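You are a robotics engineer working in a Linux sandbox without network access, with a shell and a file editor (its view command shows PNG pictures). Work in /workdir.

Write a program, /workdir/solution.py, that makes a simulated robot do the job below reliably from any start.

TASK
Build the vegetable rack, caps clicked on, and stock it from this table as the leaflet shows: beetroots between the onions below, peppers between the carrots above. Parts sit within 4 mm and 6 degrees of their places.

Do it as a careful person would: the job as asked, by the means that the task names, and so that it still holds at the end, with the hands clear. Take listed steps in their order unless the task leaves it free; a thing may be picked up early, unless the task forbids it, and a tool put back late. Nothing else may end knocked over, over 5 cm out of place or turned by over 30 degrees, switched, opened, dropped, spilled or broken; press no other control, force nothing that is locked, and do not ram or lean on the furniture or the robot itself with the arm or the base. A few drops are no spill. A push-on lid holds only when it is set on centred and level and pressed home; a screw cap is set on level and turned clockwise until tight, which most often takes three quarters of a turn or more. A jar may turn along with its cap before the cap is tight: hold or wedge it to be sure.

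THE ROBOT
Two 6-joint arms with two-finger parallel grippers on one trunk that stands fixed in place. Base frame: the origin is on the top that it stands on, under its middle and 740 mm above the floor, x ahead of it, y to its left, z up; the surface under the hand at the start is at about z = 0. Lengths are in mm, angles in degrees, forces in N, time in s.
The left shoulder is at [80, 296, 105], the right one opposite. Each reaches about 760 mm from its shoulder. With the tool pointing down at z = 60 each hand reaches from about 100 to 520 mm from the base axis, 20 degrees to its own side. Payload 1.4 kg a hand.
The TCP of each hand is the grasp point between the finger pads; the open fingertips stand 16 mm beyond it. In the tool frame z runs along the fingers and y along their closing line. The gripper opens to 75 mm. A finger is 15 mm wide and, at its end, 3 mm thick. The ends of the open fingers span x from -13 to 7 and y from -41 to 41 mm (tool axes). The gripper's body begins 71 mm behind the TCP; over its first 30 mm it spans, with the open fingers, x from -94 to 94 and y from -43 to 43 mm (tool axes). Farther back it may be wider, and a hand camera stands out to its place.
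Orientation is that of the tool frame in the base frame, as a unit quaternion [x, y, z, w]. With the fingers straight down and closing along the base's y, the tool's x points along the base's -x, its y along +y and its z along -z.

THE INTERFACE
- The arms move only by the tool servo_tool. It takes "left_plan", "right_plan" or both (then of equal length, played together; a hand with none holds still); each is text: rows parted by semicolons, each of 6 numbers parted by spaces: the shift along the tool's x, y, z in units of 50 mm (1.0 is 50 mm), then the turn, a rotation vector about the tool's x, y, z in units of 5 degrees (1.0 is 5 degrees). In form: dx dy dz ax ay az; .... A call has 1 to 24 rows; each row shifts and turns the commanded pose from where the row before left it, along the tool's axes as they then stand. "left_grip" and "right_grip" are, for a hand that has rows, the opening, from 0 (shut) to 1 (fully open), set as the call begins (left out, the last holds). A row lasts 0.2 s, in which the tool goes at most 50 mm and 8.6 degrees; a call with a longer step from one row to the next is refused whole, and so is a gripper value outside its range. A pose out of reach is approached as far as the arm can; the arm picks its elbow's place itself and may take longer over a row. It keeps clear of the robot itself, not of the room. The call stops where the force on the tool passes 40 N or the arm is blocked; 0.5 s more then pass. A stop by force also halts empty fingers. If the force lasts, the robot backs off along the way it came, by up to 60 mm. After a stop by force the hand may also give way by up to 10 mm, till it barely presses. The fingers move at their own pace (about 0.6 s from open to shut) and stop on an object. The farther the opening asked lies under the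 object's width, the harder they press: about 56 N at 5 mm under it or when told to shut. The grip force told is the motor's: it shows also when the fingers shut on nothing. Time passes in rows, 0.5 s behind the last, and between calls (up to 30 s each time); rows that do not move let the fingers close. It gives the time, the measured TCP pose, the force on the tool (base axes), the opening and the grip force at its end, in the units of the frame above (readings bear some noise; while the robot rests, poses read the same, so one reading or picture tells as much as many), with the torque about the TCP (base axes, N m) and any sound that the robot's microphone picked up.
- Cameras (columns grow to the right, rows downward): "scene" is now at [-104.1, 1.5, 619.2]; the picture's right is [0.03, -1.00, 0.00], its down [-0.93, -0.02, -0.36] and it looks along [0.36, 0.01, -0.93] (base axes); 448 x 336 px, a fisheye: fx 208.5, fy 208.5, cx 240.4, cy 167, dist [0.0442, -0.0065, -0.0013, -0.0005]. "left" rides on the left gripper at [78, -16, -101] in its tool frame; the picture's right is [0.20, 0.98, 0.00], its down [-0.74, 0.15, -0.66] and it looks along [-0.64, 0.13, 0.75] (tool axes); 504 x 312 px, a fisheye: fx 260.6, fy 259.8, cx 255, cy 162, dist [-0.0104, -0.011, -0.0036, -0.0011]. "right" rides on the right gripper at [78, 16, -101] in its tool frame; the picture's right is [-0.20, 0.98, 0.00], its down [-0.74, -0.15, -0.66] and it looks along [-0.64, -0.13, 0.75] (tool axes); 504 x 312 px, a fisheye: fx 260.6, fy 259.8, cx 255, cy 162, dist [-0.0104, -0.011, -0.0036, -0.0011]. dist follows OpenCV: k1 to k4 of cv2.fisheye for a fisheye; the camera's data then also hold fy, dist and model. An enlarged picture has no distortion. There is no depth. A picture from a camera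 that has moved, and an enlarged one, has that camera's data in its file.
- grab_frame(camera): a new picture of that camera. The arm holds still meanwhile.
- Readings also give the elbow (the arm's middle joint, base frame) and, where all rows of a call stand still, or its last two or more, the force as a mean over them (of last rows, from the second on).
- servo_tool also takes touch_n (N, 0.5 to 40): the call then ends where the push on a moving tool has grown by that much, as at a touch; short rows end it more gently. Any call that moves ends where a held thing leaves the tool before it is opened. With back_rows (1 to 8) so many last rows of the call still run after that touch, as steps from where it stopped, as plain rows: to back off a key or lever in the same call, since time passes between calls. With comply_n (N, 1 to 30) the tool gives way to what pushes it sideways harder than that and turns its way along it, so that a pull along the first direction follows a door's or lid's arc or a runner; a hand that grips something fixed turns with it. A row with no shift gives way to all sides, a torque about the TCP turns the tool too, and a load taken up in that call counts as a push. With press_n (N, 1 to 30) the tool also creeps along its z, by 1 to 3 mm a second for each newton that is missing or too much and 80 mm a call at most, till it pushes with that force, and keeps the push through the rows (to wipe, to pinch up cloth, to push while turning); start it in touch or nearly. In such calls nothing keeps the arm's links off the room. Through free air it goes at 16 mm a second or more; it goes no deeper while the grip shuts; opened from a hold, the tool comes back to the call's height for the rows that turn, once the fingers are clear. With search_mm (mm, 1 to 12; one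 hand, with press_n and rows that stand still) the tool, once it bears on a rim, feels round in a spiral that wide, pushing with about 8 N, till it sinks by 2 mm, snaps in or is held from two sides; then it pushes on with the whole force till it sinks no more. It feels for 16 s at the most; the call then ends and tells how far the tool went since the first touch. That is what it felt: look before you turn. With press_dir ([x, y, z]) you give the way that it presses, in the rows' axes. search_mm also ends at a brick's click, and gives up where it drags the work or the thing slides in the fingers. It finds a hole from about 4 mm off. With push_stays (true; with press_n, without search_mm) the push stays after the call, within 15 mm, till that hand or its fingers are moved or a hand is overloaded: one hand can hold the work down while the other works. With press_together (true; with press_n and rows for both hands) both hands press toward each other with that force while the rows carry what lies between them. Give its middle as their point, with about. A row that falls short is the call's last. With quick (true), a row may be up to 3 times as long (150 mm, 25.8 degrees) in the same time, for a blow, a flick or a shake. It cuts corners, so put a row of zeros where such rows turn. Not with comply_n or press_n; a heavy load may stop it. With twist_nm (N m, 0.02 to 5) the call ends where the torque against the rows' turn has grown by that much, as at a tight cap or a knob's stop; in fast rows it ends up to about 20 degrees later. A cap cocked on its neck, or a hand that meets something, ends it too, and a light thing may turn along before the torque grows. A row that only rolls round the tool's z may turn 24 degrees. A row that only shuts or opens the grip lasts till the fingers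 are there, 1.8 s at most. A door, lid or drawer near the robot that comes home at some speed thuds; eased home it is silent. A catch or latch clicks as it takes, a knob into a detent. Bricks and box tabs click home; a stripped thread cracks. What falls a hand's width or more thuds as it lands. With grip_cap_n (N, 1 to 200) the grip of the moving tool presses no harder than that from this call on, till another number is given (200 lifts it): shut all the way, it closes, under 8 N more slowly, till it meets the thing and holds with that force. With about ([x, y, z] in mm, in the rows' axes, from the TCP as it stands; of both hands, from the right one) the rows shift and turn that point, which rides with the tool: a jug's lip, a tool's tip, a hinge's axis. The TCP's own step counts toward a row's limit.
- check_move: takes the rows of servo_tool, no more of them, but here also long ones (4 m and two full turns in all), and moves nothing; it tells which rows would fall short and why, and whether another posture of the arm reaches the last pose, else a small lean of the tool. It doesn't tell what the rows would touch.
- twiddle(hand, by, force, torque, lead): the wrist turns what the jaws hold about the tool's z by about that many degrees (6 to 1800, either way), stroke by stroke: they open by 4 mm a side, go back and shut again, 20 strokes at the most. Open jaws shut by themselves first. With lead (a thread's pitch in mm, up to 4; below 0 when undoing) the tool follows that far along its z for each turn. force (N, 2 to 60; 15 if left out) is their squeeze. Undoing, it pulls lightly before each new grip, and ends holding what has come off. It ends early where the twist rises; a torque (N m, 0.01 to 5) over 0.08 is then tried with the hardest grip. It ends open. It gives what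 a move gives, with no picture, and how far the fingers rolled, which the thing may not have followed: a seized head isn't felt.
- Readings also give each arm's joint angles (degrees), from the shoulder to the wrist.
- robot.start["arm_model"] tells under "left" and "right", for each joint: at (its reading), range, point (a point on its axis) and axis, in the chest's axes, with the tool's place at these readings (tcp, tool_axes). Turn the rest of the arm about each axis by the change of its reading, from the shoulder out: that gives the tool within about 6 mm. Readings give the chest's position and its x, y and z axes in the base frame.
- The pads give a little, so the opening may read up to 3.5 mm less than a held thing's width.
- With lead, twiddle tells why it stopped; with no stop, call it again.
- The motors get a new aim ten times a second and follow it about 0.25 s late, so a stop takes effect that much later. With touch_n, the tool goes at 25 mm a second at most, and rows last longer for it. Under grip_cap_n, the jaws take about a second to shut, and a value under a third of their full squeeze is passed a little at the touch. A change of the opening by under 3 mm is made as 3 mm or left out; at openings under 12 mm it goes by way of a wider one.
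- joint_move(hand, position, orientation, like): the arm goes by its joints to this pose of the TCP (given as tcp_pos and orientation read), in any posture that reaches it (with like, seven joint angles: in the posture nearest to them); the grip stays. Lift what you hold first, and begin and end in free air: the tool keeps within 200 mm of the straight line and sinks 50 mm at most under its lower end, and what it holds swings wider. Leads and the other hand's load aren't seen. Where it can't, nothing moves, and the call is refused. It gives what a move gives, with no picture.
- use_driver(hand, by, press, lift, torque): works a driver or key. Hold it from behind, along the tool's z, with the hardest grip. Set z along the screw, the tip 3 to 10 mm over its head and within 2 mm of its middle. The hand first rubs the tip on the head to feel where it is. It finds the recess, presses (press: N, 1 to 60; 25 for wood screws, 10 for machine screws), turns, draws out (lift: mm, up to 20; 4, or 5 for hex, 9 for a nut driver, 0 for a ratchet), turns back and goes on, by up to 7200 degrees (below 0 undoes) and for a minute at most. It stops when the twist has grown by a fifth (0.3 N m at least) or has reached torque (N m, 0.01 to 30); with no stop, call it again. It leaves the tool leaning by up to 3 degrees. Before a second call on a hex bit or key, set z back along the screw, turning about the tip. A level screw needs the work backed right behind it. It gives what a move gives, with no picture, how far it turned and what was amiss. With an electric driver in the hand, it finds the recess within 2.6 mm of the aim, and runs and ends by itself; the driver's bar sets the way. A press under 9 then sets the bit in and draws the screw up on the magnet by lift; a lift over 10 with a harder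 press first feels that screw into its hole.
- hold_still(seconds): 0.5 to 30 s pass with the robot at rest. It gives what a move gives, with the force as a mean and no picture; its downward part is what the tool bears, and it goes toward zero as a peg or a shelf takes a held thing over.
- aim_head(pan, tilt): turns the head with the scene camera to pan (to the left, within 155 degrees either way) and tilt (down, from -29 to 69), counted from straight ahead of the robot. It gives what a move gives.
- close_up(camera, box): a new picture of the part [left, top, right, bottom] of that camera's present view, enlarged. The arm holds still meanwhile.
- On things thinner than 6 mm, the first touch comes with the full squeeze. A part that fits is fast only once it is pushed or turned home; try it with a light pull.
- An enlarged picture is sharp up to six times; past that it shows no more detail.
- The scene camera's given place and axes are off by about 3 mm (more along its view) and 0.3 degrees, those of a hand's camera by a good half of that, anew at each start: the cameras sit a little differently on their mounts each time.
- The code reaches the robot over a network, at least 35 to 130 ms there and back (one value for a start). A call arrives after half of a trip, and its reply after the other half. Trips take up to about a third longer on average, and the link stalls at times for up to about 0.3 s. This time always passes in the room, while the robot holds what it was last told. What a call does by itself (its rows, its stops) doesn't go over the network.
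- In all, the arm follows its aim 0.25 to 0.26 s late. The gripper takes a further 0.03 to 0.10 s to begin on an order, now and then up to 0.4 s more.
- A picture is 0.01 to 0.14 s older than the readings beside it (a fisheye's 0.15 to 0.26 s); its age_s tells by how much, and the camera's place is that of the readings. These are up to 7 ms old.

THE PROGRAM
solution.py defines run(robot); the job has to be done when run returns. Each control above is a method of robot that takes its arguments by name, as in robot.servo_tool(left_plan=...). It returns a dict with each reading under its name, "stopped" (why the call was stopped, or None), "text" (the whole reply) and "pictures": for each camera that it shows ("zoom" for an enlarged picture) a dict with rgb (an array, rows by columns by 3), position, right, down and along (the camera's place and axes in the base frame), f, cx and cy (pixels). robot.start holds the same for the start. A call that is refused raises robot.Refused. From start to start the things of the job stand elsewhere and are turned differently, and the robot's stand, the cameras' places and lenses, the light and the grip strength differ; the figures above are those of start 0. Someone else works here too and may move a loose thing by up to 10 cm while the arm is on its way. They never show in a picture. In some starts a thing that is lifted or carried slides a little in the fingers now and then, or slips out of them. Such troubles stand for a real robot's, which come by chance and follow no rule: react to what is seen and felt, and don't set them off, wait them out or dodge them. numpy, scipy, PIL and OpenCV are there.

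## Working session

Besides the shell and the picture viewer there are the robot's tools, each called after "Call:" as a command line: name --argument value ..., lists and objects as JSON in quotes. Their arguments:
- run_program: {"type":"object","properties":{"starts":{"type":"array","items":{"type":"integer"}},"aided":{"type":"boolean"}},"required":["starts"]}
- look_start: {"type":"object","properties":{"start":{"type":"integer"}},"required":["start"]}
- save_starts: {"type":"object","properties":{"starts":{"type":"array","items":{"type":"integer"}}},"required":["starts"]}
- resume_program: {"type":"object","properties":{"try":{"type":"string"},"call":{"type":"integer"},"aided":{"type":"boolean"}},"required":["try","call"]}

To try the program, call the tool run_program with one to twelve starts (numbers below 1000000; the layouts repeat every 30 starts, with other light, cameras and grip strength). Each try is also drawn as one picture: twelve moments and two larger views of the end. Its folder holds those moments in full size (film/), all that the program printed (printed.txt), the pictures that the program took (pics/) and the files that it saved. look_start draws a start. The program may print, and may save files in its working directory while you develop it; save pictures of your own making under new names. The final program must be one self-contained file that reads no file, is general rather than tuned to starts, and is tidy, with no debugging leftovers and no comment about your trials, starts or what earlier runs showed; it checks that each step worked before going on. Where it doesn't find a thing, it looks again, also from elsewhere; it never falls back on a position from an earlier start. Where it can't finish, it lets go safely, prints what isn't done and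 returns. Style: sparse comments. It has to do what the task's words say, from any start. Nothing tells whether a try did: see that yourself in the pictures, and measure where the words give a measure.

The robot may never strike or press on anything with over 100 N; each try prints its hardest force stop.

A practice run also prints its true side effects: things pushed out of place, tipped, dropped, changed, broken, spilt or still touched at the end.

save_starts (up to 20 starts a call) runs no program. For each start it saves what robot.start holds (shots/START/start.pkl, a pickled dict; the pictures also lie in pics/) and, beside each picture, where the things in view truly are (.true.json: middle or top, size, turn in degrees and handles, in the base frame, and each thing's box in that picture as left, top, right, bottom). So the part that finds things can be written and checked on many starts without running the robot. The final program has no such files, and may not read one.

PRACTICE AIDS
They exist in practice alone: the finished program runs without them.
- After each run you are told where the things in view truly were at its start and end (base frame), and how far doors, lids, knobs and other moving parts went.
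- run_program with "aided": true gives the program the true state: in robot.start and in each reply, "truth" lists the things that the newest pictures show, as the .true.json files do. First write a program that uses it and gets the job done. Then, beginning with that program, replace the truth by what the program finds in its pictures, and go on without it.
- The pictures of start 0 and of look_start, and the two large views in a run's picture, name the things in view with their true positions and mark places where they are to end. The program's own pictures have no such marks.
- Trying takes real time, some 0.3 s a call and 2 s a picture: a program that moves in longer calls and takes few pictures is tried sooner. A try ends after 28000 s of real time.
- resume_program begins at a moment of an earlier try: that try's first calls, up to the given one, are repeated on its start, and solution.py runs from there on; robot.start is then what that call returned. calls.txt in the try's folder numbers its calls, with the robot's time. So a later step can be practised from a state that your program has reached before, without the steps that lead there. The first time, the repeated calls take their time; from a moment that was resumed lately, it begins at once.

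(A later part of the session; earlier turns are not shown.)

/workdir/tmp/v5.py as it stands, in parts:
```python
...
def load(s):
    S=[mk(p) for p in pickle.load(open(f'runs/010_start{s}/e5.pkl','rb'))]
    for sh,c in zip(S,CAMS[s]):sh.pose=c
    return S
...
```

```bash
cd /workdir; cat src/p2_vision.py
```

```text
# ------------------------------------------------------------------ shapes

class Shape:
    """A thing as a union of convex parts, with its colour and the half size of a box where edges mislead."""

    def __init__(self, colour, parts, blurred=(0, 0, 0)):
        self.colour, self.blurred = colour, blurred
        self.points = np.vstack(parts)
        self.cuts = np.cumsum([0] + [len(part) for part in parts])


def ring(radius, z, centre=(0, 0), count=32):
    angle = np.arange(count) * 2 * np.pi / count
    return np.c_[centre[0] + radius * np.cos(angle), centre[1] + radius * np.sin(angle), np.full(count, z)]


def turned(profile, centre=(0, 0)):
    return np.vstack([ring(radius, z, centre) for z, radius in profile])


def ball(radius):
    angle = np.radians(np.arange(-82.5, 90, 15))
    return turned(zip(radius * np.sin(angle), radius * np.cos(angle)))


def bars(length, width, low, high, count=8):
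    ends = np.linspace(-length / 2, length / 2, count + 1)
    return [grid(pair, (-width / 2, width / 2), (low, high)) for pair in zip(ends, ends[1:])]


def basket_wall(z, out):
    """Half length, half width and corner radius of a basket's wall."""
    grown = 0.099 * z + out
    return 107.5 + grown, 72.7 + grown, 10.7 + grown


def rounded_loop(a, b, radius, z):
    pieces = []
    for k, sign in enumerate(((1, 1), (-1, 1), (-1, -1), (1, -1))):
        angle = np.radians(90 * k + np.linspace(0, 90, 6))
        arc = np.multiply(sign, (a - radius, b - radius)) + radius * np.c_[np.cos(angle), np.sin(angle)]
        following = arc[-1] * ((1, -1) if k % 2 else (-1, 1))
        pieces += [arc, np.linspace(arc[-1], following, 9 if k % 2 else 13)[1:-1]]
    loop = np.vstack(pieces)
    return np.c_[loop, np.full(len(loop), z)]


def basket_shape(colour, lug_radius, lug_foot):
    half, low, high = 0.92, 14.45, 47.8
    parts = []

    def band(loops, indices=None):
        for i in indices or range(len(loops[0])):
            parts.append(np.array([loop[j] for loop in loops for j in (i - 1, i)]))

    def wall(z, out):
        return rounded_loop(*basket_wall(z, out), z)

    parts.append(np.vstack([wall(0, 0), wall(3, 0)]))
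    band([wall(0, 0), wall(0, -2 * half), wall(low, half), wall(low, -half)])
    band([wall(z, out) for z in (high, 59.8) for out in (-half, half)])
    band([rounded_loop(114.8 + x, 79.9 + x, 18 + x, 59.8 + y) for x, y, _ in ring(2.1, 0, count=12)])
    slots = ((15, 12.55, 6.28), (10, 11.83, 5.7))
    for side in range(4):
        (count, pitch, width), other = slots[side % 2], slots[1 - side % 2]
        first = (1 - count) / 2 * pitch - width / 2
        faces = []
        for z, out in itertools.product((low, high), (-half, half)):
            a, b, radius = basket_wall(z, out)
            a, b = (b, a) if side % 2 else (a, b)
            angle = np.radians(np.linspace(180, 90, 4))
            line = [(-a, (other[0] - 1) / 2 * other[1] + other[2] / 2)]
            line += list(np.c_[radius - a + radius * np.cos(angle), b - radius + radius * np.sin(angle)])
            line += [(first + k * pitch + e, b) for k in range(count) for e in (0, width)]
            faces.append(apply(turn("z", 90 * side), np.c_[line, np.full(len(line), z)]))
        band(faces, [*range(1, 6), *range(7, len(faces[0]), 2)])
    for x, y in LUGS:
        parts.append(turned([(lug_foot, lug_radius), (RIM, lug_radius)], (x, y)))
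        parts.append(grid((x, np.sign(x) * 113), (y - 1.5, y + 1.5), (lug_foot + 2, RIM - 2)))
    return Shape(colour, parts, (112, 80, 12))


LUGS = grid((-126.5, 126.5), (-50, 50))
RIM, FLOOR, RING_FOOT = 62.0, 3.0, 43.8
POST_LENGTH, SHOULDER = 190.0, 160.0
HOLDER_PLACES, HOLDER_FLOOR = (-90, -30, 30, 90), 6.0

SHAPES = {
    "green": basket_shape("green", 11.5, 0.0),
    "yellow": basket_shape("yellow", 12.0, RING_FOOT),
    "holder": Shape("wood", bars(240, 64, 0, 5) + bars(231, 40, 0, 35.5)),
    "post": Shape("white", [turned([(z, 7.5), (z + 20, 7.5)]) for z in range(0, 160, 20)]
                  + [turned([(SHOULDER, 4.8), (186, 4.8), (POST_LENGTH, 2.4)])]),
    "cap": Shape("red", [turned([(0, 11.5), (16.5, 11.5), (18, 10)])]),
    "onion": Shape("purple", [ball(25)]),
    "beetroot": Shape("purple", [ball(23)]),
    "pepper": Shape("pepper", [turned([(-37, 12), (-30, 19), (-12, 24), (8, 26), (18, 24), (25, 16)])]),
    "carrot": Shape("orange", [turned([(-82, 3), (-76, 6.5), (-40, 10.5), (0, 13.5), (40, 15.5), (56, 14.5), (62, 8)])]),
}


# ------------------------------------------------------------------ vision

# Limits (from 0 to 1, from 1 to 0) on magenta = log(rb / gg) and warmth = log(r / b) / 2.
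COLOURS = {
    "green": {"magenta": (-9, -8, -0.8, -0.3), "warmth": (-9, -8, 0.15, 0.35)},
    "yellow": {"magenta": (-9, -8, -0.8, -0.4), "warmth": (0.3, 0.55, 8, 9), "redness": (-0.05, 0.1, 8, 9)},
    "pepper": {"magenta": (-9, -8, -0.65, -0.4), "warmth": (0.1, 0.22, 8, 9), "redness": (-9, -8, 0.03, 0.15)},
    "orange": {"magenta": (-0.8, -0.55, 0.3, 0.6), "warmth": (0.5, 0.65, 8, 9)},
    "red": {"magenta": (0.45, 0.8, 8, 9), "warmth": (0.3, 0.5, 8, 9)},
    "purple": {"magenta": (-0.14, -0.02, 8, 9), "warmth": (0.12, 0.24, 0.62, 0.75)},
    "wood": {"magenta": (-0.55, -0.4, 0.03, 0.15), "warmth": (0.16, 0.28, 0.62, 0.75)},
    "white": {"magenta": (-0.6, -0.35, 0.05, 0.2), "warmth": (-0.12, -0.04, 0.3, 0.4), "light": (50, 70, 998, 999)},
}


class Shot:
    """A picture with its camera's pose, the doubt in that pose and the robot's outline."""

    def __init__(self, picture, pose, doubt):
        self.rgb = picture["rgb"].astype(np.float32)
        self.size = np.array(self.rgb.shape[1::-1])
        self.focal = np.array([picture["f"], picture.get("fy", picture["f"])])
        self.centre = np.array([picture["cx"], picture["cy"]]) - 0.5
        self.bend = picture["dist"] if picture.get("model") == "fisheye" else None
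        self.pose, self.doubt = pose, doubt
        self.hidden = np.zeros(self.rgb.shape[:2], np.uint8)
        smooth = cv2.GaussianBlur(self.rgb, (0, 0), 0.7)
        r, g, b = np.moveaxis(np.log(smooth + 6), -1, 0)
        self.maps = {"magenta": r + b - 2 * g, "warmth": (r - b) / 2, "redness": r - g, "light": smooth.max(-1)}

    @property
    def eye(self):
        return self.pose[:3, 3]

    def colour(self, name):
        if name not in self.maps:
            self.maps[name] = np.min([np.minimum(ramp(self.maps[key], a, b), ramp(self.maps[key], d, c))
                                      for key, (a, b, c, d) in COLOURS[name].items()], 0)
        return self.maps[name]

    def pixels(self, points):
        local = (points - self.eye) @ self.pose[:3, :3]
        flat, depth = local[..., :2], local[..., 2:]
        if self.bend is None:
            return self.centre + self.focal * flat / np.maximum(depth, 1)
        radius = norm(flat, axis=-1, keepdims=True) + 1e-9
        angle = np.minimum(np.arctan2(radius, depth), 1.5)
        angle = angle * np.polyval([*self.bend[::-1], 1], angle ** 2)
        return self.centre + self.focal * flat * angle / radius

    def sample(self, image, pixels, how=cv2.INTER_LINEAR):
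        flat = np.asarray(pixels, np.float32).reshape(-1, 2)
        padded = np.resize(flat, (len(flat) // 1024 + 1, 1024, 2))
        values = cv2.remap(image, padded, None, how, borderMode=cv2.BORDER_REPLICATE)
        return values.reshape((-1,) + image.shape[2:])[:len(flat)].reshape(pixels.shape[:-1] + image.shape[2:])

    def shows(self, pixels, border=3):
        inside = ((pixels >= border) & (pixels < self.size - 1 - border)).all(-1)
        return inside & (self.sample(self.hidden, pixels, cv2.INTER_NEAREST) == 0)

    def hide(self, parts):
        for part in parts:
            front = part[(part - self.eye) @ self.pose[:3, 2] > 12]
            if len(front) > 2:
                corners = np.clip(self.pixels(front), -20000, 20000).astype(np.int32)
                cv2.fillConvexPoly(self.hidden, cv2.convexHull(corners), 1)

    def plan(self, name, height, area, pitch):
        """The map of that name as seen from above, at a height; also the points looked at."""
        xs, ys = (np.arange(low, high, pitch) for low, high in area)
        points = np.stack(np.broadcast_arrays(xs[:, None], ys, height), -1)
        pixels = self.pixels(points)
        return self.sample(self.colour(name), pixels) * self.shows(pixels, 0), points

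    def outline(self, shape, pose, gap=1.4, pitch=4.0):
        """Points of the shape's silhouette that have gap pixels free outside, with pixels and normals."""
        pixels = np.clip(self.pixels(apply(pose, shape.points)), -2500, 2500).astype(np.float32)
        fine = np.round((pixels * 3 + 1) * 16).astype(np.int32)
        mask = np.zeros(self.size[::-1] * 3, np.uint8)
        edges = []
        for first, last in zip(shape.cuts, shape.cuts[1:]):
            hull = first + cv2.convexHull(pixels[first:last], returnPoints=False)[:, 0]
            cv2.fillConvexPoly(mask, fine[hull], 1, 8, 4)
            edges.append(np.c_[hull, np.append(hull[1:], hull[0])])
        a, b = np.vstack(edges).T
        along = pixels[b] - pixels[a]
        length = norm(along, axis=1)
        run = np.cumsum(length)
        marks = np.arange(pitch / 2, run[-1], pitch)
        k = np.searchsorted(run, marks)
        share = ((run[k] - marks) / length[k])[:, None]
        points = shape.points[a[k]] * share + shape.points[b[k]] * (1 - share)
        normals = unit(along[k, ::-1] * (1, -1))
        spots = self.pixels(apply(pose, points))
        probes = spots[:, None] + np.r_[-1.4, np.linspace(0.6, gap, 6)][:, None] * normals[:, None]
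        covered = self.sample(mask, probes * 3 + 1, cv2.INTER_NEAREST) > 0
        good = covered[:, 0] & ~covered[:, 1:].any(1) & self.shows(spots) & self.shows(probes[:, 0])
        good &= (np.abs(points) >= shape.blurred).any(1)
        return points[good], spots[good], normals[good]

    def edges(self, colour, spots, normals, reach):
        """Where the edge lies along each normal, to a fraction of a pixel, and whether it is clear."""
        offsets = np.arange(-reach - 2, reach + 2.1, 0.5)
        lines = spots[:, None] + offsets[:, None] * normals[:, None]
        inner = np.r_[np.ones(4), np.zeros(5)][None].astype(np.float32) / 4
        drop = inner - inner[:, ::-1]
        share = self.sample(self.colour(colour), lines)
        if colour == "white":
            contrast = norm(cv2.filter2D(self.sample(self.rgb, lines), -1, drop), axis=-1)
            strength = cv2.filter2D(share, -1, inner) * contrast / (contrast + 9)
        else:
            strength = cv2.filter2D(share, -1, drop)
        strength, offsets = strength[:, 4:-4], offsets[4:-4]
        best = np.argmax(strength * (1 - 0.3 * np.abs(offsets) / reach), 1)
        found = spots + offsets[best, None] * normals
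        near = np.arange(-2, 2.1, 0.25)
        rgb = self.sample(self.rgb, found[:, None] + near[:, None] * normals[:, None], cv2.INTER_CUBIC)
        if colour != "white":
            rgb = rgb - 0.7 * rgb.mean(-1, keepdims=True)
        across = rgb[:, -3:].mean(1) - rgb[:, :3].mean(1)
        slope = np.maximum(np.einsum("ijk,ik->ij", np.diff(rgb, axis=1), across), 0) ** 2
        found = found + (slope @ (near[1:] - 0.125) / (slope.sum(1) + 1e-9))[:, None] * normals
        return found, strength[np.arange(len(best)), best] > 0.45

    def scores(self, shape, pose, candidates, depths=(1.5, 4.0)):
        """How well the silhouette fits the picture at each of the candidate poses near pose."""
        points, spots, normals = self.outline(shape, pose, gap=8, pitch=3)
        if len(points) < 12:
            return np.zeros(len(candidates))
        keep = np.linspace(0, len(points) - 1, min(len(points), 90)).astype(int)
        points, normals = points[keep], normals[keep]
        zoom = self.focal[0] / distance(self.pose, pose)
        spots = self.pixels(apply(candidates, points))
        image, total, count = self.colour(shape.colour), 0, 0
        for depth in depths:
            inner, outer = (spots + sign * max(depth * zoom, 1) * normals for sign in (-1, 1))
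            if shape.colour == "white":
                contrast = norm(self.sample(self.rgb, inner) - self.sample(self.rgb, outer), axis=-1)
                value = self.sample(image, inner) * contrast / (contrast + 9)
            else:
                value = self.sample(image, inner) - 0.7 * self.sample(image, outer)
            seen = self.shows(inner) & self.shows(outer)
            for basket in {"green", "yellow"} - {shape.colour}:
                seen &= self.sample(self.colour(basket), inner) < 0.9
            total, count = total + (value * seen).sum(1), count + seen.sum(1)
        return total / np.maximum(count, 0.7 * len(depths) * len(points))

    def search(self, shape, pose, candidates, depths=(1.5, 4.0)):
        scores = self.scores(shape, pose, candidates, depths)
        return candidates[scores.argmax()], scores.max()

    def fit(self, shape, pose, cover, start=None, reaches=(6, 4, 3, 2, 2)):
        """Updates a pose and its covariance by the silhouette's edges; also tells the share that matched."""
        prior = inv(cover)
        nudges = np.vstack([np.zeros(6), 0.01 * np.eye(6)])
        now = pose if start is None else start
        for reach in reaches:
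            points, spots, normals = self.outline(shape, now, gap=1.4 if reach <= 3 else 2.5 * reach)
            if len(points) < 12:
                return pose, cover, 0.0
            found, clear = self.edges(shape.colour, spots, normals, reach)
            for _ in range(3):
                misses = ((self.pixels(apply(stepped(now, nudges), points)) - found) * normals).sum(-1)
                rates = (misses[1:] - misses[0]) / 0.01
                weights = clear / (1 + (misses[0] / max(0.6, reach / 4)) ** 2)
                weights *= min(1, 60 / (weights.sum() + 1e-9)) / 0.6 ** 2
                info = (rates * weights) @ rates.T
                pull = rates @ (weights * misses[0]) + prior @ step_between(pose, now)
                now = stepped(now, -np.linalg.solve(info + prior, pull))
        matched = (clear & (np.abs(misses[0]) < 1.2)).sum() / max(len(points), 30)
        blur = inv(np.eye(6) + info @ carried(self.doubt, self.pose, now))
        cover = inv(prior + blur @ info)
        return stepped(pose, cover @ blur @ (info + prior) @ step_between(pose, now)), cover, matched


def patches(share, points, closing=1):
    """The connected patches of a plan view, each as its points."""
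    kernel = cv2.getStructuringElement(cv2.MORPH_ELLIPSE, (2 * closing + 1,) * 2)
    mask = cv2.morphologyEx((share > 0.5).astype(np.uint8), cv2.MORPH_CLOSE, kernel)
    mask = cv2.morphologyEx(mask, cv2.MORPH_OPEN, np.ones((3, 3), np.uint8))
    count, labels, stats, _ = cv2.connectedComponentsWithStats(mask)
    return [points[labels == k] for k in range(1, count) if stats[k, cv2.CC_STAT_AREA] > 20]


def frame_of(patch):
    """Pose, length and width of the smallest rectangle round a patch."""
    (x, y), (length, width), angle = cv2.minAreaRect(patch[:, :2].astype(np.float32))
    if width > length:
        length, width, angle = width, length, angle + 90
    return shift(x, y, patch[0, 2]) @ turn("z", angle), length, width


# How each loose thing may rest: its pose over the surface, and the height at which it looks widest.
RESTS = {
    "onion": [(shift(z=25), 25)],
    "beetroot": [(shift(z=23), 23)],
    "pepper": [(shift(z=38), 35)],
    "carrot": [(shift(z=14) @ turn("y", 86), 14)],
    "cap": [(shift(), 9)],
}


def detect(shot, kind, floor, area):
    """Poses and scores of the things of a kind that rest at the height floor."""
    shape, found = SHAPES[kind], []
    size = np.ptp(shape.points, axis=0)
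    for rest, middle in RESTS[kind]:
        for patch in patches(*shot.plan(shape.colour, floor + middle, area, 2), 2):
            if not 0.2 < 4 * len(patch) / (size[0] * size[2]) < 16:
                continue
            centre = shift(*patch.mean(0)[:2], floor)
            if tilt(rest) < 45:
                places = np.unique((patch[:, None, :2] + grid((-4, 4), (-4, 4))).reshape(-1, 2), axis=0)
                places = places[::len(places) // 2500 + 1]
                trials = [(centre @ rest, shift(places[:, 0], places[:, 1], floor) @ rest)]
            else:
                steps = grid(span(12, 2), span(12, 2), [0], [0], [0], span(9, 3))
                axis = np.linalg.eigh(np.cov(patch[:, :2].T))[1][:, 1]
                along = np.degrees(np.arctan2(axis[1], axis[0]))
                poses = [centre @ turn("z", along + flip) @ rest for flip in (0, 180)]
                trials = [(pose, stepped(pose, steps)) for pose in poses]
            poses = np.vstack([candidates for _, candidates in trials])
            scores = np.concatenate([shot.scores(shape, *trial, (1.5, 4, size[0] / 4)) for trial in trials])
            while scores.max() > 0.45:
                best = scores.argmax()
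                found.append((poses[best], scores[best]))
                scores[distance(poses, poses[best]) < max(size[0], 0.4 * size[2])] = 0
    return found


def purple_kind(shot, pose):
    spots = shot.pixels(pose[:3, 3] + grid(*[span(12, 6)] * 3))
    return "onion" if np.median(shot.sample(shot.maps["magenta"], spots)) > 0.25 else "beetroot"
```

```bash
cd /workdir; cat src/p3_arm.py; cat src/p4_plan.py
```

```text
# -------------------------------------------------------------------- arms

LOW = np.array([-148, -88, 2, -88, 25, -118.0])
HIGH = np.array([173, 118, 175, 88, 155, 118.0])
PARK = np.array([0, -30, 75, 10, 90, 0.0])
FRICTION = np.array([0.25, 0.55, 0.5, 0.28, 0.42, 0.4])
STIFFNESS = np.array([80, 80, 80, 10, 10, 10.0])
PLAY = np.array([0.17, 0.1, 0.1, 0.1, 0.1, 0.1])
WIDEST = 75.0

# An arm's errors: joint offsets, a step of its foot, a step of its camera, sag per N m in three joints.
USUAL_ERRORS = np.r_[np.zeros(18), 0.07, 0.07, 0.4]
ERROR_SIGMAS = np.r_[[2.2] * 6, [5] * 3, [0.4] * 3, [1.8] * 3, [0.2] * 3, 0.05, 0.05, 0.25]


def balls(radius, *axes):
    centres = grid(*axes)
    return np.c_[centres, np.full(len(centres), radius)]


def bead_line(a, b, radius, count):
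    return np.c_[np.linspace(a, b, count), np.full(count, radius)]


# The robot as groups of balls (x, y, z, radius). A finger's y counts from its pad.
FINGER = np.vstack([balls(thick / 2, xs, [thick / 2], [z]) for z, thick, xs in (
    (14.5, 3, (-5, 0, 5.5)), (8, 5.5, (-10, -3, 4)), (-1, 8.5, (-17, -7, 3)), (-12, 12, (-25, -12, 1)),
    (-24, 16, (-34, -18, -1)), (-37, 21, (-45, -24, -3.5)), (-52, 28, (-85, -59, -33, -7)))])
LINKS = (
    (0, bead_line((0, 0, 100), (0, 0, 264), 48, 4)),
    (1, bead_line((0, 0, 0), (50, 0, 50), 46, 2)),
    (1, bead_line((50, 0, 60), (245, 0, 60), 44, 5)),
    (2, np.array([(-40, 0, 15, 42), (0, 0, 0, 36), (0, 0, 45, 36), (0, 0, 78, 35)])),
    (3, balls(33, [-44], [0], (-108, -138))),
    (3, balls(14, (-81, -56, -31, -7), (-35, -12, 12, 35), [-74])),
)


def chain(side, angles):
    """Frames of the upper arm, forearm, wrist and tool, counted from the arm's foot."""
    a = np.moveaxis(angles, -1, 0)
    upper = turn("z", -side * a[0]) @ shift(20, 0, 105) @ turn("y", a[1])
    fore = upper @ shift(z=264) @ turn("y", a[2] - 90)
    wrist = fore @ shift(245, 0, 60) @ turn("y", a[3]) @ shift(x=74)
    hand = wrist @ turn("z", side * (a[4] - 90)) @ turn("x", -side * a[5])
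    return upper, fore, wrist, hand @ shift(166.3, 0, -44) @ turn("y", 90)


def solve(side, pose):
    """Joint angles for a tool pose counted from the arm's foot; nan out of reach."""
    hand = pose @ turn("y", -90) @ shift(-166.3, 0, 44)
    x, y, z = np.moveaxis(hand[..., :3, 3], -1, 0)
    bearing = np.degrees(np.arctan2(y, x))
    local = turn("z", -bearing) @ hand
    pitch = np.arctan2(-local[..., 2, 0], local[..., 0, 0])
    yaw = np.degrees(np.arcsin(np.clip(local[..., 1, 0], -1, 1)))
    roll = np.degrees(np.arctan2(-local[..., 1, 2], local[..., 1, 1]))
    out, up = np.hypot(x, y) - 20 - 74 * np.cos(pitch), z - 105 + 74 * np.sin(pitch)
    reach = np.hypot(out, up)
    cosine = (264 ** 2 + reach ** 2 - 245 ** 2 - 60 ** 2) / (2 * 264 * reach)
    lean = np.arctan2(out, up) - np.arccos(np.where(np.abs(cosine) < 1, cosine, np.nan))
    fore = np.arctan2(60, 245) - np.arctan2(up - 264 * np.cos(lean), out - 264 * np.sin(lean))
    lean, fore, pitch = np.degrees([lean, fore, pitch])
    return np.stack([-side * bearing, lean, fore - lean + 90, pitch - fore, 90 + side * yaw, -side * roll], -1)


def facing(bearing, pitch, lean=0.0):
    """A tool orientation: pitch 90 points down, lean tips the fingers' closing line."""
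    return turn("z", bearing) @ turn("x", lean) @ turn("y", np.add(pitch, 90))


def sag(raw, errors):
    wrist = 1.45 * np.cos(np.radians(raw[..., 1:4].sum(-1) - 90))
    elbow = wrist + 5.5 * np.cos(np.radians(raw[..., 1:3].sum(-1) - 104))
    shoulder = elbow + 8.9 * np.sin(np.radians(raw[..., 1]))
    bent = np.stack([shoulder, elbow, wrist], -1) * errors[..., 18:]
    return errors[..., :6] + bent @ np.eye(6)[1:4]


def camera_pose(picture):
    pose = shift(*picture["position"])
    pose[:3, :3] = Rotation.from_matrix(np.c_[picture["right"], picture["down"], picture["along"]]).as_matrix()
    return pose


def eased(count):
    share = np.arange(1, count + 1) / count
    return share - 0.8 * np.sin(2 * np.pi * share) / (2 * np.pi)


class Arm:
    """One arm. Raw angles are the motors' readings; all other angles and poses are true ones."""

    def __init__(self, robot, name):
        self.robot, self.name = robot, name
        self.side = 1 if name == "left" else -1
        self.nominal_foot = shift(60, 300 * self.side)
        self.errors, self.error_cover, self.views = USUAL_ERRORS, np.diag(ERROR_SIGMAS ** 2), []
        self.held = self.grip = None
        self.aim = self.read(robot.start)
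        self.adrift = True
        self.mount = inv(self.aim) @ camera_pose(robot.start["pictures"][name])
        stalk = bead_line((-15, 0, -115), self.mount[:3, 3] + (7, 0, -10), 13, 6)
        self.groups = [*LINKS, (3, stalk[:-1]), (3, np.array([[*stalk[-1, :3], 24]]))]

    def read(self, reply):
        pose = shift(*reply[self.name + "_tcp_pos"])
        pose[:3, :3] = Rotation.from_quat(reply[self.name + "_orientation"]).as_matrix()
        told = np.delete(reply[self.name + "_joint angles"], 2)
        solved = solve(self.side, inv(self.nominal_foot) @ pose)
        self.raw = np.where(np.abs(solved - told) < 1, (solved + told) / 2, told)
        self.opening = reply[self.name + "_opening"]
        self.force = np.array(reply[self.name + "_ft_force"])
        self.reply = reply
        return pose

    # The model

    @property
    def foot(self):
        return stepped(self.nominal_foot, self.errors[6:12])

    @property
    def angles(self):
        return self.raw + sag(self.raw, self.errors)

    @property
    def pose(self):
        return self.pose_at(self.angles)

    def pose_at(self, angles):
        return self.foot @ chain(self.side, angles)[3]

    def angles_for(self, pose):
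        return solve(self.side, inv(self.foot) @ pose)

    def raw_for(self, angles):
        return angles - sag(angles - sag(angles, self.errors), self.errors)

    def leeway(self, angles):
        raw = self.raw_for(angles)
        return np.nan_to_num(np.minimum(raw - LOW, HIGH - raw).min(-1), nan=-90)

    def camera_at(self, raw, errors):
        tool = stepped(self.nominal_foot, errors[..., 6:12]) @ chain(self.side, raw + sag(raw, errors))[3]
        return tool @ stepped(self.mount, errors[..., 12:18])

    def camera_slopes(self, raw):
        """How the errors show in the camera's pose, and what the joints' play adds to it."""
        rates = slopes(lambda errors: self.camera_at(raw, errors), self.errors)
        play = rates[:, :6] * PLAY
        return rates, play @ play.T + np.diag([0.3, 0.3, 0.3, 0.05, 0.05, 0.05]) ** 2

    def learn(self, raw, camera, cover):
        """Refits the errors with one more camera pose that is known from a picture."""
        self.views.append((raw, camera, cover))
        for _ in range(3):
            info = np.diag(ERROR_SIGMAS ** -2.0)
            pull = info @ (USUAL_ERRORS - self.errors)
            for raw, camera, cover in self.views[-40:] + self.views[:-40][:8]:
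                rates, noise = self.camera_slopes(raw)
                miss = step_between(self.camera_at(raw, self.errors), camera)
                weight = inv(noise + cover)
                if len(self.views) > 5:
                    weight /= 1 + miss @ weight @ miss / 40
                info, pull = info + rates.T @ weight @ rates, pull + rates.T @ weight @ miss
            self.error_cover = inv(info)
            self.errors = self.errors + self.error_cover @ pull

    def body(self, angles, opening):
        """The arm's groups of balls in the world."""
        frames = [self.foot @ frame for frame in chain(self.side, angles)]
        finger = FINGER + (0, opening / 2, 0, 0)
        groups = self.groups + [(3, finger), (3, finger * (1, -1, 1, 1))]
        return [(apply(frames[k], group[:, :3]), group[:, 3]) for k, group in groups]

    # Moving

    def play(self, raws, opening=None, **options):
        """Runs through raw angles, one to a row."""
        poses = self.nominal_foot @ chain(self.side, np.asarray(raws))[3]
        if opening is not None:
            options[self.name + "_grip"] = float(np.clip(opening / WIDEST, 0, 1))
        for first in range(0, len(poses), 24):
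            part = poses[first:first + 24]
            steps = step_between(np.eye(4), inv(np.concatenate([[self.aim], part[:-1]])) @ part)
            rows = ";".join(" ".join(f"{value:.5f}" for value in row) for row in steps / np.repeat([50, 5], 3))
            now = self.read(self.robot.servo_tool(**{self.name + "_plan": rows}, **options))
            self.aim = part[-1]
            if self.reply["stopped"]:
                self.aim, self.adrift = now, True
                raise Setback(self.reply["stopped"])

    def aimed(self):
        return solve(self.side, inv(self.nominal_foot) @ self.aim)

    def anchor(self):
        """Makes the robot's aim known again; the arm has to be in free air."""
        try:
            self.read(self.robot.joint_move(hand=self.name, position=self.aim[:3, 3].tolist(),
                                            orientation=Rotation.from_matrix(self.aim[:3, :3]).as_quat().tolist()))
            self.adrift = False
        except self.robot.Refused:
            pass

    def follow(self, path, pace, **options):
        """Goes along path(share), a curve of raw angles, in rows of at most pace mm."""
        count = 2
        while True:
            raws = path(np.r_[0, eased(count)][:, None])
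            if np.isnan(raws).any():
                raise Setback("out of reach")
            poses = chain(self.side, raws)[3]
            steps = step_between(poses[:-1], poses[1:])
            if max(norm(steps[:, :3], axis=1).max() / pace, norm(steps[:, 3:], axis=1).max() / 7.5) <= 1:
                break
            if count == 23:
                self.follow(lambda share: path(share / 2), pace, **options)
                return self.follow(lambda share: path(0.5 + share / 2), pace, **options)
            count += 1
        self.play(np.vstack([raws[1:], raws[-1]]), **options)

    def swing(self, angles, pace=45, **options):
        start, end = self.aimed(), self.raw_for(angles) + self.lead()
        self.follow(lambda share: start + share * (end - start), pace, **options)

    def lead(self, force=(0, 0, 0), at=None):
        """How far the joints' aims must lead so that the hand bears its load and pushes with force at a point."""
        loads = [(self.pose[:3, 3] if at is None else at, force)]
        if self.held:
            loads.append(((self.pose @ self.grip)[:3, 3], (0, 0, WEIGHTS[self.held.kind])))
        rates = slopes(self.pose_at, self.angles)
        torque = sum(np.degrees(rates[:3].T @ push) + rates[3:].T @ np.cross(point - self.pose[:3, 3], push)
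                     for point, push in loads)
        return np.degrees(torque / 1000 / STIFFNESS)

    def slide(self, pose, pace=14, extra=0.0, **options):
        """Moves the tool in a straight line, leading each joint by its friction."""
        start = self.pose
        step = step_between(start, pose)
        before = self.aimed() - self.raw
        ends = self.angles_for(stepped(start, np.array([[0.7], [1]]) * step))
        after = self.lead() + extra + FRICTION * np.tanh((ends[1] - ends[0]) / 0.08)

        def path(share):
            return self.raw_for(self.angles_for(stepped(start, share * step))) + before + share * (after - before)

        self.follow(path, pace, **options)

    def settle(self, pose, point=(0, 0, 0), within=1.0, tries=5):
        """Creeps up on a pose by the readings, until a point of the tool is close enough."""
        goal = self.raw_for(self.angles_for(pose))
        lead, sense = self.lead(), np.zeros(6)
        rest = lead.copy()
        for _ in range(tries):
            miss = apply(pose, [point])[0] - apply(self.pose, [point])[0]
            if norm(miss * (1, 1, 0.4)) < within:
                break
            error = goal - self.raw
            wanted = np.sign(error) * (np.abs(error) > 0.09)
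            lead = np.where((wanted == sense) & (wanted != 0), lead + 0.9 * error, rest + 0.85 * wanted * FRICTION)
            sense = wanted
            self.swing_raw(goal + np.clip(lead, rest - 2, rest + 2))

    def swing_raw(self, end, pace=3):
        start = self.aimed()
        self.follow(lambda share: start + share * (end - start), pace)

    def fingers(self, opening, **options):
        self.play([self.aimed()], opening, **options)
        self.play([self.aimed()])

    def look(self, box=None):
        if box is None:
            picture = self.robot.grab_frame(camera=self.name)["pictures"][self.name]
        else:
            picture = self.robot.close_up(camera=self.name, box=box)["pictures"]["zoom"]
        raw = solve(self.side, inv(self.nominal_foot) @ camera_pose(picture) @ inv(self.mount))
        rates, noise = self.camera_slopes(raw)
        shot = Shot(picture, self.camera_at(raw, self.errors), noise + rates @ self.error_cover @ rates.T)
        shot.raw = raw
        return shot


# ---------------------------------------------------------------- planning

WEIGHTS = {"onion": 0.7, "beetroot": 0.6, "pepper": 0.6, "carrot": 0.6, "cap": 0.0, "post": 0.3, "yellow": 1.5}


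def solid(pose, half=(0, 0, 0), radius=0.0):
    """A box with rounded edges; it may be as thin as a rod or a ball."""
    return pose, half, radius


def rod(a, b, radius):
    axis = np.subtract(b, a)
    pose = shift(*np.add(a, b) / 2) @ turn("z", np.degrees(np.arctan2(axis[1], axis[0])))
    return solid(pose @ turn("y", np.degrees(np.arctan2(norm(axis[:2]), axis[2]))), (0, 0, norm(axis) / 2), radius)


def basket_solids(lug_foot):
    a, b, _ = basket_wall(31, 1)
    solids = [solid(shift(z=1.5), (a - 4, b - 4, 1.5))]
    for side in range(4):
        along, out = (b, a) if side % 2 else (a, b)
        solids.append(solid(turn("z", 90 * side) @ shift(0, out, 31) @ turn("x", -5.65), (along - 4, 0, 29), 2.2))
    for x, y in LUGS:
        solids.append(solid(shift(x, y, (lug_foot + RIM) / 2), (8, 8, (RIM - lug_foot) / 2 - 4), 4))
        solids.append(solid(shift(np.sign(x) * (a - 3), np.sign(y) * (b - 3), 31), (0, 0, 26), 5))
    return solids


SOLIDS = {
    "green": basket_solids(0),
    "yellow": basket_solids(RING_FOOT),
    "holder": [solid(shift(z=18), (117, 22, 18)), solid(shift(z=3), (120, 32, 3))],
    "post": [rod((0, 0, 7), (0, 0, SHOULDER - 5), 7.5), rod((0, 0, SHOULDER), (0, 0, POST_LENGTH - 4), 4.8)],
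    "cap": [solid(shift(z=9), (5, 5, 3), 6)],
    "onion": [solid(shift(), radius=26), rod((0, 0, 0), (0, 0, 27), 6)],
    "beetroot": [solid(shift(), radius=24)],
    "pepper": [rod((0, 0, -12), (0, 0, 6), 26), rod((0, 0, 0), (0, 0, 35), 6)],
    "carrot": [rod((0, 0, -20), (0, 0, 50), 15), rod((0, 0, -75), (0, 0, -20), 9)],
}
LOADS = {
    "yellow": np.vstack([balls(9, span(100, 25), span(66, 22), [9]), balls(13, *zip(*LUGS[[0, 3]]), [53]),
                         np.c_[rounded_loop(110, 75, 14, 55)[::2], np.full(28, 9)]]),
    "post": bead_line((0, 0, 7), (0, 0, POST_LENGTH - 6), 8, 14),
    "cap": balls(12, [0], [0], [10]),
    "onion": balls(26, [0], [0], [0]),
    "beetroot": balls(24, [0], [0], [0]),
    "pepper": balls(26, [0], [0], (-12, 10)),
    "carrot": np.c_[np.zeros((7, 2)), np.linspace(-75, 50, 7), np.linspace(8, 16, 7)],
}


class Thing:
    def __init__(self, kind, pose, cover=None, score=1.0):
        self.kind, self.pose, self.cover, self.score = kind, pose, cover, score

    @property
    def place(self):
        return self.pose[:3, 3]

    def solids(self):
        return [(self.pose @ pose, half, radius) for pose, half, radius in SOLIDS[self.kind]]


class Space:
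    """What an arm has to keep clear of."""

    def __init__(self, solids):
        poses, halves, radii = zip(*solids)
        back = inv(np.array(poses)).astype(np.float32)
        self.axes, self.origins = back[:, :3, :3].transpose(2, 1, 0).reshape(3, -1), back[:, :3, 3].T
        self.halves, self.radii = np.array(halves, np.float32).T, np.array(radii, np.float32)

    def gaps(self, centres, radii):
        """Least gap from each set of balls to each solid."""
        result = []
        for part in np.array_split(centres.astype(np.float32), len(centres) // 40 + 1):
            local = (part.reshape(-1, 3) @ self.axes).reshape(part.shape + (len(self.radii),))
            beyond = np.abs(local + self.origins) - self.halves
            gap = np.sqrt((np.maximum(beyond, 0) ** 2).sum(2)) + np.minimum(beyond.max(2), 0)
            result.append((gap - np.float32(radii)[:, None]).min(1) - self.radii)
        return np.vstack(result)

    def sight_gap(self, eyes, points):
        share = np.linspace(0.02, 1, 50)[:, None]
        lines = points[..., None, :] + share * (eyes - points)[..., None, :]
        return self.gaps(lines.reshape(-1, len(share), 3), np.zeros(len(share))).min(1)


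def sweep(arm, angles, opening, load=None):
    """Centres and radii of the balls of an arm and its load, and the gap between its own parts."""
    groups = arm.body(angles, opening)
    if load is not None:
        groups.append((apply(arm.pose_at(angles), load[:, :3]), load[:, 3]))
    near, near_radii = (np.concatenate(part, axis) for part, axis in zip(zip(*groups[:3]), (1, 0)))
    far, far_radii = (np.concatenate(part, axis) for part, axis in zip(zip(groups[7], *groups[10:]), (1, 0)))
    own = norm(far[:, :, None] - near[:, None], axis=-1) - far_radii[:, None] - near_radii
    centres, radii = (np.concatenate(part, axis) for part, axis in zip(zip(*groups), (1, 0)))
    foot = norm(centres[:, len(near_radii):] - arm.foot[:3, 3] - (0, 0, 70), axis=-1) - radii[len(near_radii):] - 75
    return centres, radii, np.minimum(own.min((1, 2)), foot.min(1))


def load_of(kind, grip):
    return np.c_[apply(grip, LOADS[kind][:, :3]), LOADS[kind][:, 3]]


def clearance(arm, space, angles, opening, load=None):
    centres, radii, own = sweep(arm, angles, opening, load)
    return np.minimum(space.gaps(centres, radii).min(1), own + 10)


def strain(arm, space, poses, opening, costs, load=None, ample=14.0):
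    """Adds to costs what speaks against each tool pose: joints near their ends and narrow gaps."""
    costs = np.array(costs, float)
    live = np.flatnonzero(np.isfinite(costs))
    angles = arm.angles_for(poses[live])
    leeway = arm.leeway(angles)
    wrist = chain(arm.side, np.nan_to_num(angles))[2]
    good = (leeway > 2.5) & (norm(wrist[:, :2, 3], axis=1) > 70) & (angles[:, 2] > 25)
    costs[live[~good]] = np.inf
    live, angles = live[good], angles[good]
    if len(live):
        centres, radii, own = sweep(arm, angles, opening, load)
        gaps = np.c_[space.gaps(centres, radii), own + 10]
        costs[live] += 2 * ramp(leeway[good], 10, 2) ** 2 + 0.3 * ((angles[:, 4] - 90) / 45) ** 2
        costs[live] += (np.maximum(1 - gaps / ample, 0) ** 4).sum(1) * 4 + np.where(gaps.min(1) < 0.3, np.inf, 0)
    return costs


def route(arm, space, goal, opening, load, rng):
    """Joint waypoints from where the arm is to goal, or None."""
    start = arm.angles
    ends = np.array([start, goal])
    end_gaps = clearance(arm, space, ends, opening, load)
    end_centres = sweep(arm, ends, opening, load)[0]

    def clear(angles, margin):
        centres = sweep(arm, angles, opening, load)[0]
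        away = norm(centres[:, None] - end_centres, axis=-1).max(-1)
        needed = np.minimum(margin, (end_gaps - 1.5 + 0.12 * away).min(1))
        wrist = chain(arm.side, angles)[2]
        outward = wrist[:, 0, 3] * np.cos(np.radians(angles[:, 0])) - arm.side * wrist[:, 1, 3] * np.sin(
            np.radians(angles[:, 0]))
        return (clearance(arm, space, angles, opening, load) >= needed) & (outward > 45)

    def length(a, b):
        return norm((a - b) * (7, 7, 6, 4, 3, 2), axis=-1)

    for margin, count, scatter in ((30, 200, 1.0), (18, 400, 1.3), (9, 700, 1.8)):
        share = np.clip(rng.uniform(-0.4, 1.4, (count, 1)), 0, 1)
        noise = rng.normal(size=(count, 6)) * (10, 16, 18, 8, 6, 10) * scatter * rng.uniform(0.2, 1, (count, 1))
        noise[:, 3] -= noise[:, 1] + noise[:, 2] + np.abs(noise[:, 3])
        lifts = arm.pose_at(ends)[:, None] + shift(z=np.array([25, 50, 90, 140])) - np.eye(4)
        nodes = np.vstack([arm.angles_for(lifts).reshape(-1, 6), start + share * (goal - start) + noise, PARK])
        nodes[:, 3] = np.minimum(nodes[:, 3], HIGH[3] - 6)
        nodes = nodes[arm.leeway(nodes) > 3]
        nodes = np.vstack([ends, nodes[clear(nodes, margin)]])
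        lengths = length(nodes[:, None], nodes)
        weights, checked = lengths + lengths ** 2 / 3000 + 60, set()
        for _ in range(250):
            before = dijkstra(weights, indices=1, return_predecessors=True)[1]
            path = [0]
            while path[-1] > -1 and path[-1] != 1:
                path.append(before[path[-1]])
            if path[-1] != 1:
                break
            for a, b in zip(path, path[1:]):
                if (a, b) not in checked:
                    between = np.linspace(nodes[a], nodes[b], int(lengths[a, b] / 12) + 3)[1:-1]
                    fine = clear(between, margin)
                    if not fine.all():
                        weights[a, b] = weights[b, a] = 0
                        close = length(nodes, between[~fine][0]) < 40
                        weights[close] *= 1.15
                        break
                    checked.add((a, b))
            else:
                return nodes[path[1:]]
    return None


class Handling:
    """How a kind of thing is held: tool poses in its own frame with their costs, and openings."""

    def __init__(self, grips, costs, width, wide, loose, squeeze, turns=np.arange(0, 360, 10)):
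        self.grips, self.costs, self.turns = grips, costs, turn("z", turns)
        self.width, self.wide, self.loose, self.squeeze = width, wide, loose, squeeze


def round_handling(width, height, leans, squeeze=22):
    pitch, lean = grid(np.arange(40, 141, 10), leans).T
    grips = shift(z=height) @ facing(0, pitch, lean) @ shift(2, 0, -3)
    costs = ((pitch - 85) / 35) ** 2 + (lean / 22) ** 2
    return Handling(grips, costs, width, WIDEST, width + 9, squeeze)


def post_handling():
    pitch, height = grid((15, 25, 35, 45, 55, 65, 115, 125, 135, 145, 155), (105, 120, 135, 148)).T
    costs = ((np.abs(pitch - 90) - 45) / 30) ** 2 + (height - 105) / 100
    return Handling(shift(z=height) @ facing(0, pitch) @ shift(3, 0, 0), costs, 15, 42, 30, 200)


def cap_handling():
    pitch = np.arange(40, 141, 5)
    tip = 16 * np.sin(np.radians(pitch)) + np.where(pitch < 90, 7, -6) * np.cos(np.radians(pitch))
    back = (tip + 2.5 - 11) / np.sin(np.radians(pitch))
    return Handling(shift(z=11) @ facing(0, pitch) @ shift(z=-back), ((pitch - 90) / 28) ** 2, 22, 42, 32, 200)


def carrot_handling():
    pitch, bearing, along = grid(np.arange(40, 141, 10), (0, 180), (0, 12)).T
    grips = turn("y", -86) @ shift(along, 0, 3) @ facing(bearing, pitch) @ shift(2, 0, -2)
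    return Handling(grips, ((pitch - 85) / 35) ** 2, 28, 50, 36, 22)


def basket_handling():
    pitch, flip, along = grid(np.arange(40, 141, 5), (0, 180), (-25, -12, 0, 12, 25)).T
    wall = shift(0, basket_wall(50, 0.7)[1], 50) @ turn("x", -5.65)
    grips = wall @ shift(x=along) @ facing(flip, pitch)
    return Handling(grips, ((pitch - 90) / 35) ** 2 + (along / 18) ** 2, 3, 34, 22, 200, (0, 180))


HANDLING = {
    "onion": round_handling(51, 0, (-30, -15, 0, 15, 30)),
    "beetroot": round_handling(46, 0, (-30, -15, 0, 15, 30)),
    "pepper": round_handling(52, 8, (0,)),
    "carrot": carrot_handling(),
    "cap": cap_handling(),
    "post": post_handling(),
    "yellow": basket_handling(),
}


def visits(arm, space, kind, poses, grips, opening, rise, costs):
    """Costs of taking or leaving a thing at poses with grips, and the empty hand's pose before or after.

    The loaded hand comes and goes straight down and up by rise; the empty one along the fingers or upward.
    """
    tools = poses @ grips
    raised = shift(z=rise) @ tools
    costs = np.where(arm.leeway(arm.angles_for(raised)) > 2.5, costs, np.inf)
    costs = strain(arm, space, tools, opening, costs)
    for share in (0.5, 1):
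        costs = strain(arm, space, shift(z=share * rise) @ tools, HANDLING[kind].width, 2 * costs) / 2
    for k in np.flatnonzero(np.isfinite(costs)):
        load = LOADS[kind]
        own = Space(Thing(kind, poses[k]).solids())
    return costs
```

```bash
cd /workdir; cat dev/e5.py; cat tmp/v1.py; cat tmp/v5.py; python3 -c "
import json;d=json.load(open('shots/0/pics/000_scene.true.json'));print(json.dumps(d)[:3500])"
```

```text
def run(robot):
    b=Bot(robot)
    for h in SIDE:
        b.line(h,tool(b.cmd[h][:3,3]+[0,0,140],0,50))
        b.jmove(h,fk(h,[0,-30,75,10,90,0]))
    robot.aim_head(pan=-6,tilt=56)
    p=b.grab('scene');S=[p]
    for v in (70,140):
        for u in (60,148,236,324):
            S.append(robot.close_up(camera='scene',box=[u,v,u+116,v+116])['pictures']['zoom'])
    pickle.dump(S,open('e5.pkl','wb'))
import pickle,json,time
exec(open('src/p1_geometry.py').read());exec(open('src/p2_vision.py').read())
np.set_printoptions(precision=2,suppress=True,linewidth=170)
def cam(p):
    T=shift(*p['position']);T[:3,:3]=Rotation.from_matrix(np.c_[p['right'],p['down'],p['along']]).as_matrix();return T
def mk(p): return Shot(p,cam(p),np.diag([.1]*3+[.01]*3)**2)
def truth(s): return json.load(open(f'shots/{s%30}/pics/000_scene.true.json'))['things']
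def draw(shot,items,s=2):
    im=cv2.resize(shot.rgb[:,:,::-1].astype(np.uint8),None,fx=s,fy=s,interpolation=cv2.INTER_CUBIC)
    for name,T in items:
        for u in shot.outline(SHAPES[name],T)[1]: cv2.circle(im,tuple(np.round(((u+.5)*s-.5)*16).astype(int)),14,(255,255,0),-1,cv2.LINE_AA,4)
    return im
def best(shots,X):
    return max(shots,key=lambda s:np.min([s.pixels(X).min(),(s.size-s.pixels(X)).min()]))
ST=[0,2,4,13,18,23,9,21]
AREA=((-50,600),(-900,640))
if __name__=='__main__':
  ims=[]
  for s in ST:
    S=[mk(p) for p in pickle.load(open(f'runs/010_start{s}/e5.pkl','rb'))];th=truth(s)
    for name,z in (('green',35),('yellow',35),('holder',20)):
        t0=time.time();shape=SHAPES[name]
        fs=[frame_of(p)+(len(p)*16,) for p in patches(*S[0].plan(shape.colour,z,AREA,4),3)]
        if name=='holder':print('  ',[(f[0][:2,3].round().tolist(),round(f[1]),round(f[2]),f[3]) for f in fs if f[3]>3000])
        L,W=(250,75) if name=='holder' else (290,190)
        T=min(fs,key=lambda f:abs(f[1]-L)+2*abs(f[2]-W))[0];T=levelled(T,0)
        sh=best(S[1:],T[:3,3])
        T1,sc=sh.search(shape,T,stepped(T,grid(span(24,3),span(24,3),[0],[0],[0],span(9,1.5))),(3,7))
        T2,C,m=sh.fit(shape,T1,np.diag([5,5,3,.5,.5,3.])**2)
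        tt=[t for t in th if t['name'].startswith(name if name!='holder' else 'rack post')];c=np.mean([t['centre'] for t in tt],0)
        print(s,name,'%.2f %.2f'%(sc,m),T[:2,3]-c[:2],T1[:2,3]-c[:2],T2[:3,3]-c*[1,1,0],round((heading(T2)-tt[0]['yaw']+45)%90-45,1),tilt(T2).round(2),np.sqrt(np.diag(C)),'%.1fs'%(time.time()-t0))
        if name=='holder':
            im=draw(sh,[(name,T2)]+[('post',T2@shift(x,0,6)) for x in HOLDER_PLACES]);u=(sh.pixels(T2[:3,3]+[0,0,60])*2).astype(int)
            ims.append(cv2.getRectSubPix(im,(460,560),tuple(map(float,u))))
  cv2.imwrite('tmp/a.png',np.vstack([np.hstack(ims[:4]),np.hstack(ims[4:])]))
exec(open('tmp/v4.py').read().split("if __name__")[0].replace("split(\"if __name__\")","split('if __na'+'me__')")) if 0 else None
exec(open('tmp/v1.py').read().split("if __name__")[0])
CAMS=pickle.load(open('tmp/cams.pkl','rb'))
def load(s):
    S=[mk(p) for p in pickle.load(open(f'runs/010_start{s}/e5.pkl','rb'))]
    for sh,c in zip(S,CAMS[s]):sh.pose=c
    return S
ims=[];N={'onion':'red onion','beetroot':'beetroot','pepper':'green pepper','carrot':'carrot'}
for s in ST:
    S=load(s);th=truth(s);t0=time.time();out=[]
    for k in (3,4,7,8,2):
        sh=S[k];items=[]
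        for kind in RESTS:
            for T,sc in detect(sh,kind,3 if kind not in('cap','carrot') else 0,((0,560),(-860,600))):
                if kind in('onion','beetroot') and purple_kind(sh,T)!=kind:continue
                items.append((kind,T));c=np.array([t['centre'] for t in th if t['name']==N.get(kind)] or [[0,0,0]]);e=(T[:3,3]-c)[np.argmin(norm(T[:3,3]-c,axis=1))]
                out.append('%s%d(%.2f %d,%d)'%(kind[:3],k,sc,*e[:2].round()))
        if k in(3,8) and s in(0,2,4,18):ims.append(draw(sh,items,1))
    print(s,'%.1fs'%(time.time()-t0),' '.join(sorted(out)))
cv2.imwrite('tmp/a.png',np.vstack([np.hstack(ims[:4]),np.hstack(ims[4:])]))
{"time_s": 0.0, "things": [{"name": "green basket", "centre": [290.0, -85.0, 31.0], "size": [276.0, 161.0, 62.0], "yaw": -92.0, "tilt": 0, "foot_top_z": [0.0, 62.0], "box": [227, 96, 313, 148]}, {"name": "yellow basket", "centre": [326.0, 189.0, 31.0], "size": [277.0, 161.0, 62.0], "yaw": 2.0, "tilt": 0, "foot_top_z": [0.0, 62.0], "box": [161, 77, 214, 147]}, {"name": "rack post", "centre": [225.0, 350.0, 101.0], "size": [15.0, 15.0, 190.0], "yaw": -91.0, "tilt": 0, "foot_top_z": [6.0, 196.0]}, {"name": "rack post", "centre": [285.0, 348.0, 101.0], "size": [15.0, 15.0, 190.0], "yaw": -91.0, "tilt": 0, "foot_top_z": [6.0, 196.0], "box": [135, 103, 150, 125]}, {"name": "rack post", "centre": [345.0, 347.0, 101.0], "size": [15.0, 15.0, 190.0], "yaw": -91.0, "tilt": 0, "foot_top_z": [6.0, 196.0], "box": [137, 85, 154, 111]}, {"name": "rack post", "centre": [405.0, 345.0, 101.0], "size": [15.0, 15.0, 190.0], "yaw": -91.0, "tilt": 0, "foot_top_z": [6.0, 196.0], "box": [135, 63, 160, 100]}, {"name": "red onion", "centre": [243.0, -306.0, 29.0], "size": [51.0, 50.0, 52.0], "yaw": -94.0, "tilt": 16, "foot_top_z": [-4.0, 62.0], "box":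 [325, 130, 339, 146]}, {"name": "red onion", "centre": [340.0, -387.0, 29.0], "size": [51.0, 50.0, 52.0], "yaw": 66.0, "tilt": 16, "foot_top_z": [-4.0, 62.0], "box": [340, 110, 354, 124]}, {"name": "red onion", "centre": [328.0, -470.0, 29.0], "size": [51.0, 50.0, 52.0], "yaw": 106.0, "tilt": 16, "foot_top_z": [-4.0, 62.0]}, {"name": "red onion", "centre": [429.0, -401.0, 29.0], "size": [51.0, 50.0, 52.0], "yaw": -174.0, "tilt": 16, "foot_top_z": [-4.0, 62.0], "box": [338, 92, 351, 105]}, {"name": "beetroot", "centre": [237.0, -384.0, 27.0], "size": [45.0, 48.0, 45.0], "yaw": -55.0, "tilt": 0, "foot_top_z": [4.0, 49.0], "box": [344, 134, 354, 146]}, {"name": "beetroot", "centre": [444.0, -317.0, 27.0], "size": [45.0, 48.0, 45.0], "yaw": 145.0, "tilt": 0, "foot_top_z": [4.0, 49.0], "box": [319, 88, 332, 100]}, {"name": "green pepper", "centre": [228.0, -470.0, 42.0], "size": [51.0, 52.0, 77.0], "yaw": -15.0, "tilt": 3, "foot_top_z": [2.0, 82.0], "box": [372, 137, 381, 151]}, {"name": "green pepper", "centre": [344.0, -310.0, 42.0], "size": [51.0, 52.0, 77.0], "yaw": 25.0, "tilt": 3, "foot_top_z": [2.0, 82.0], "box": [321, 104, 338, 122]}, {"name": "carrot", "centre": [419.0, -58.0, 14.0], "size": [150.0, 31.0, 31.0], "yaw": -90.0, "tilt": 9, "foot_top_z": [-5.0, 33.0], "box": [239, 91, 280, 98]}, {"name": "carrot", "centre": [479.0, -50.0, 14.0], "size": [150.0, 31.0, 31.0], "yaw": 87.0, "tilt": 9, "foot_top_z": [-5.0, 33.0], "box": [239, 81, 279, 89]}]}
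```

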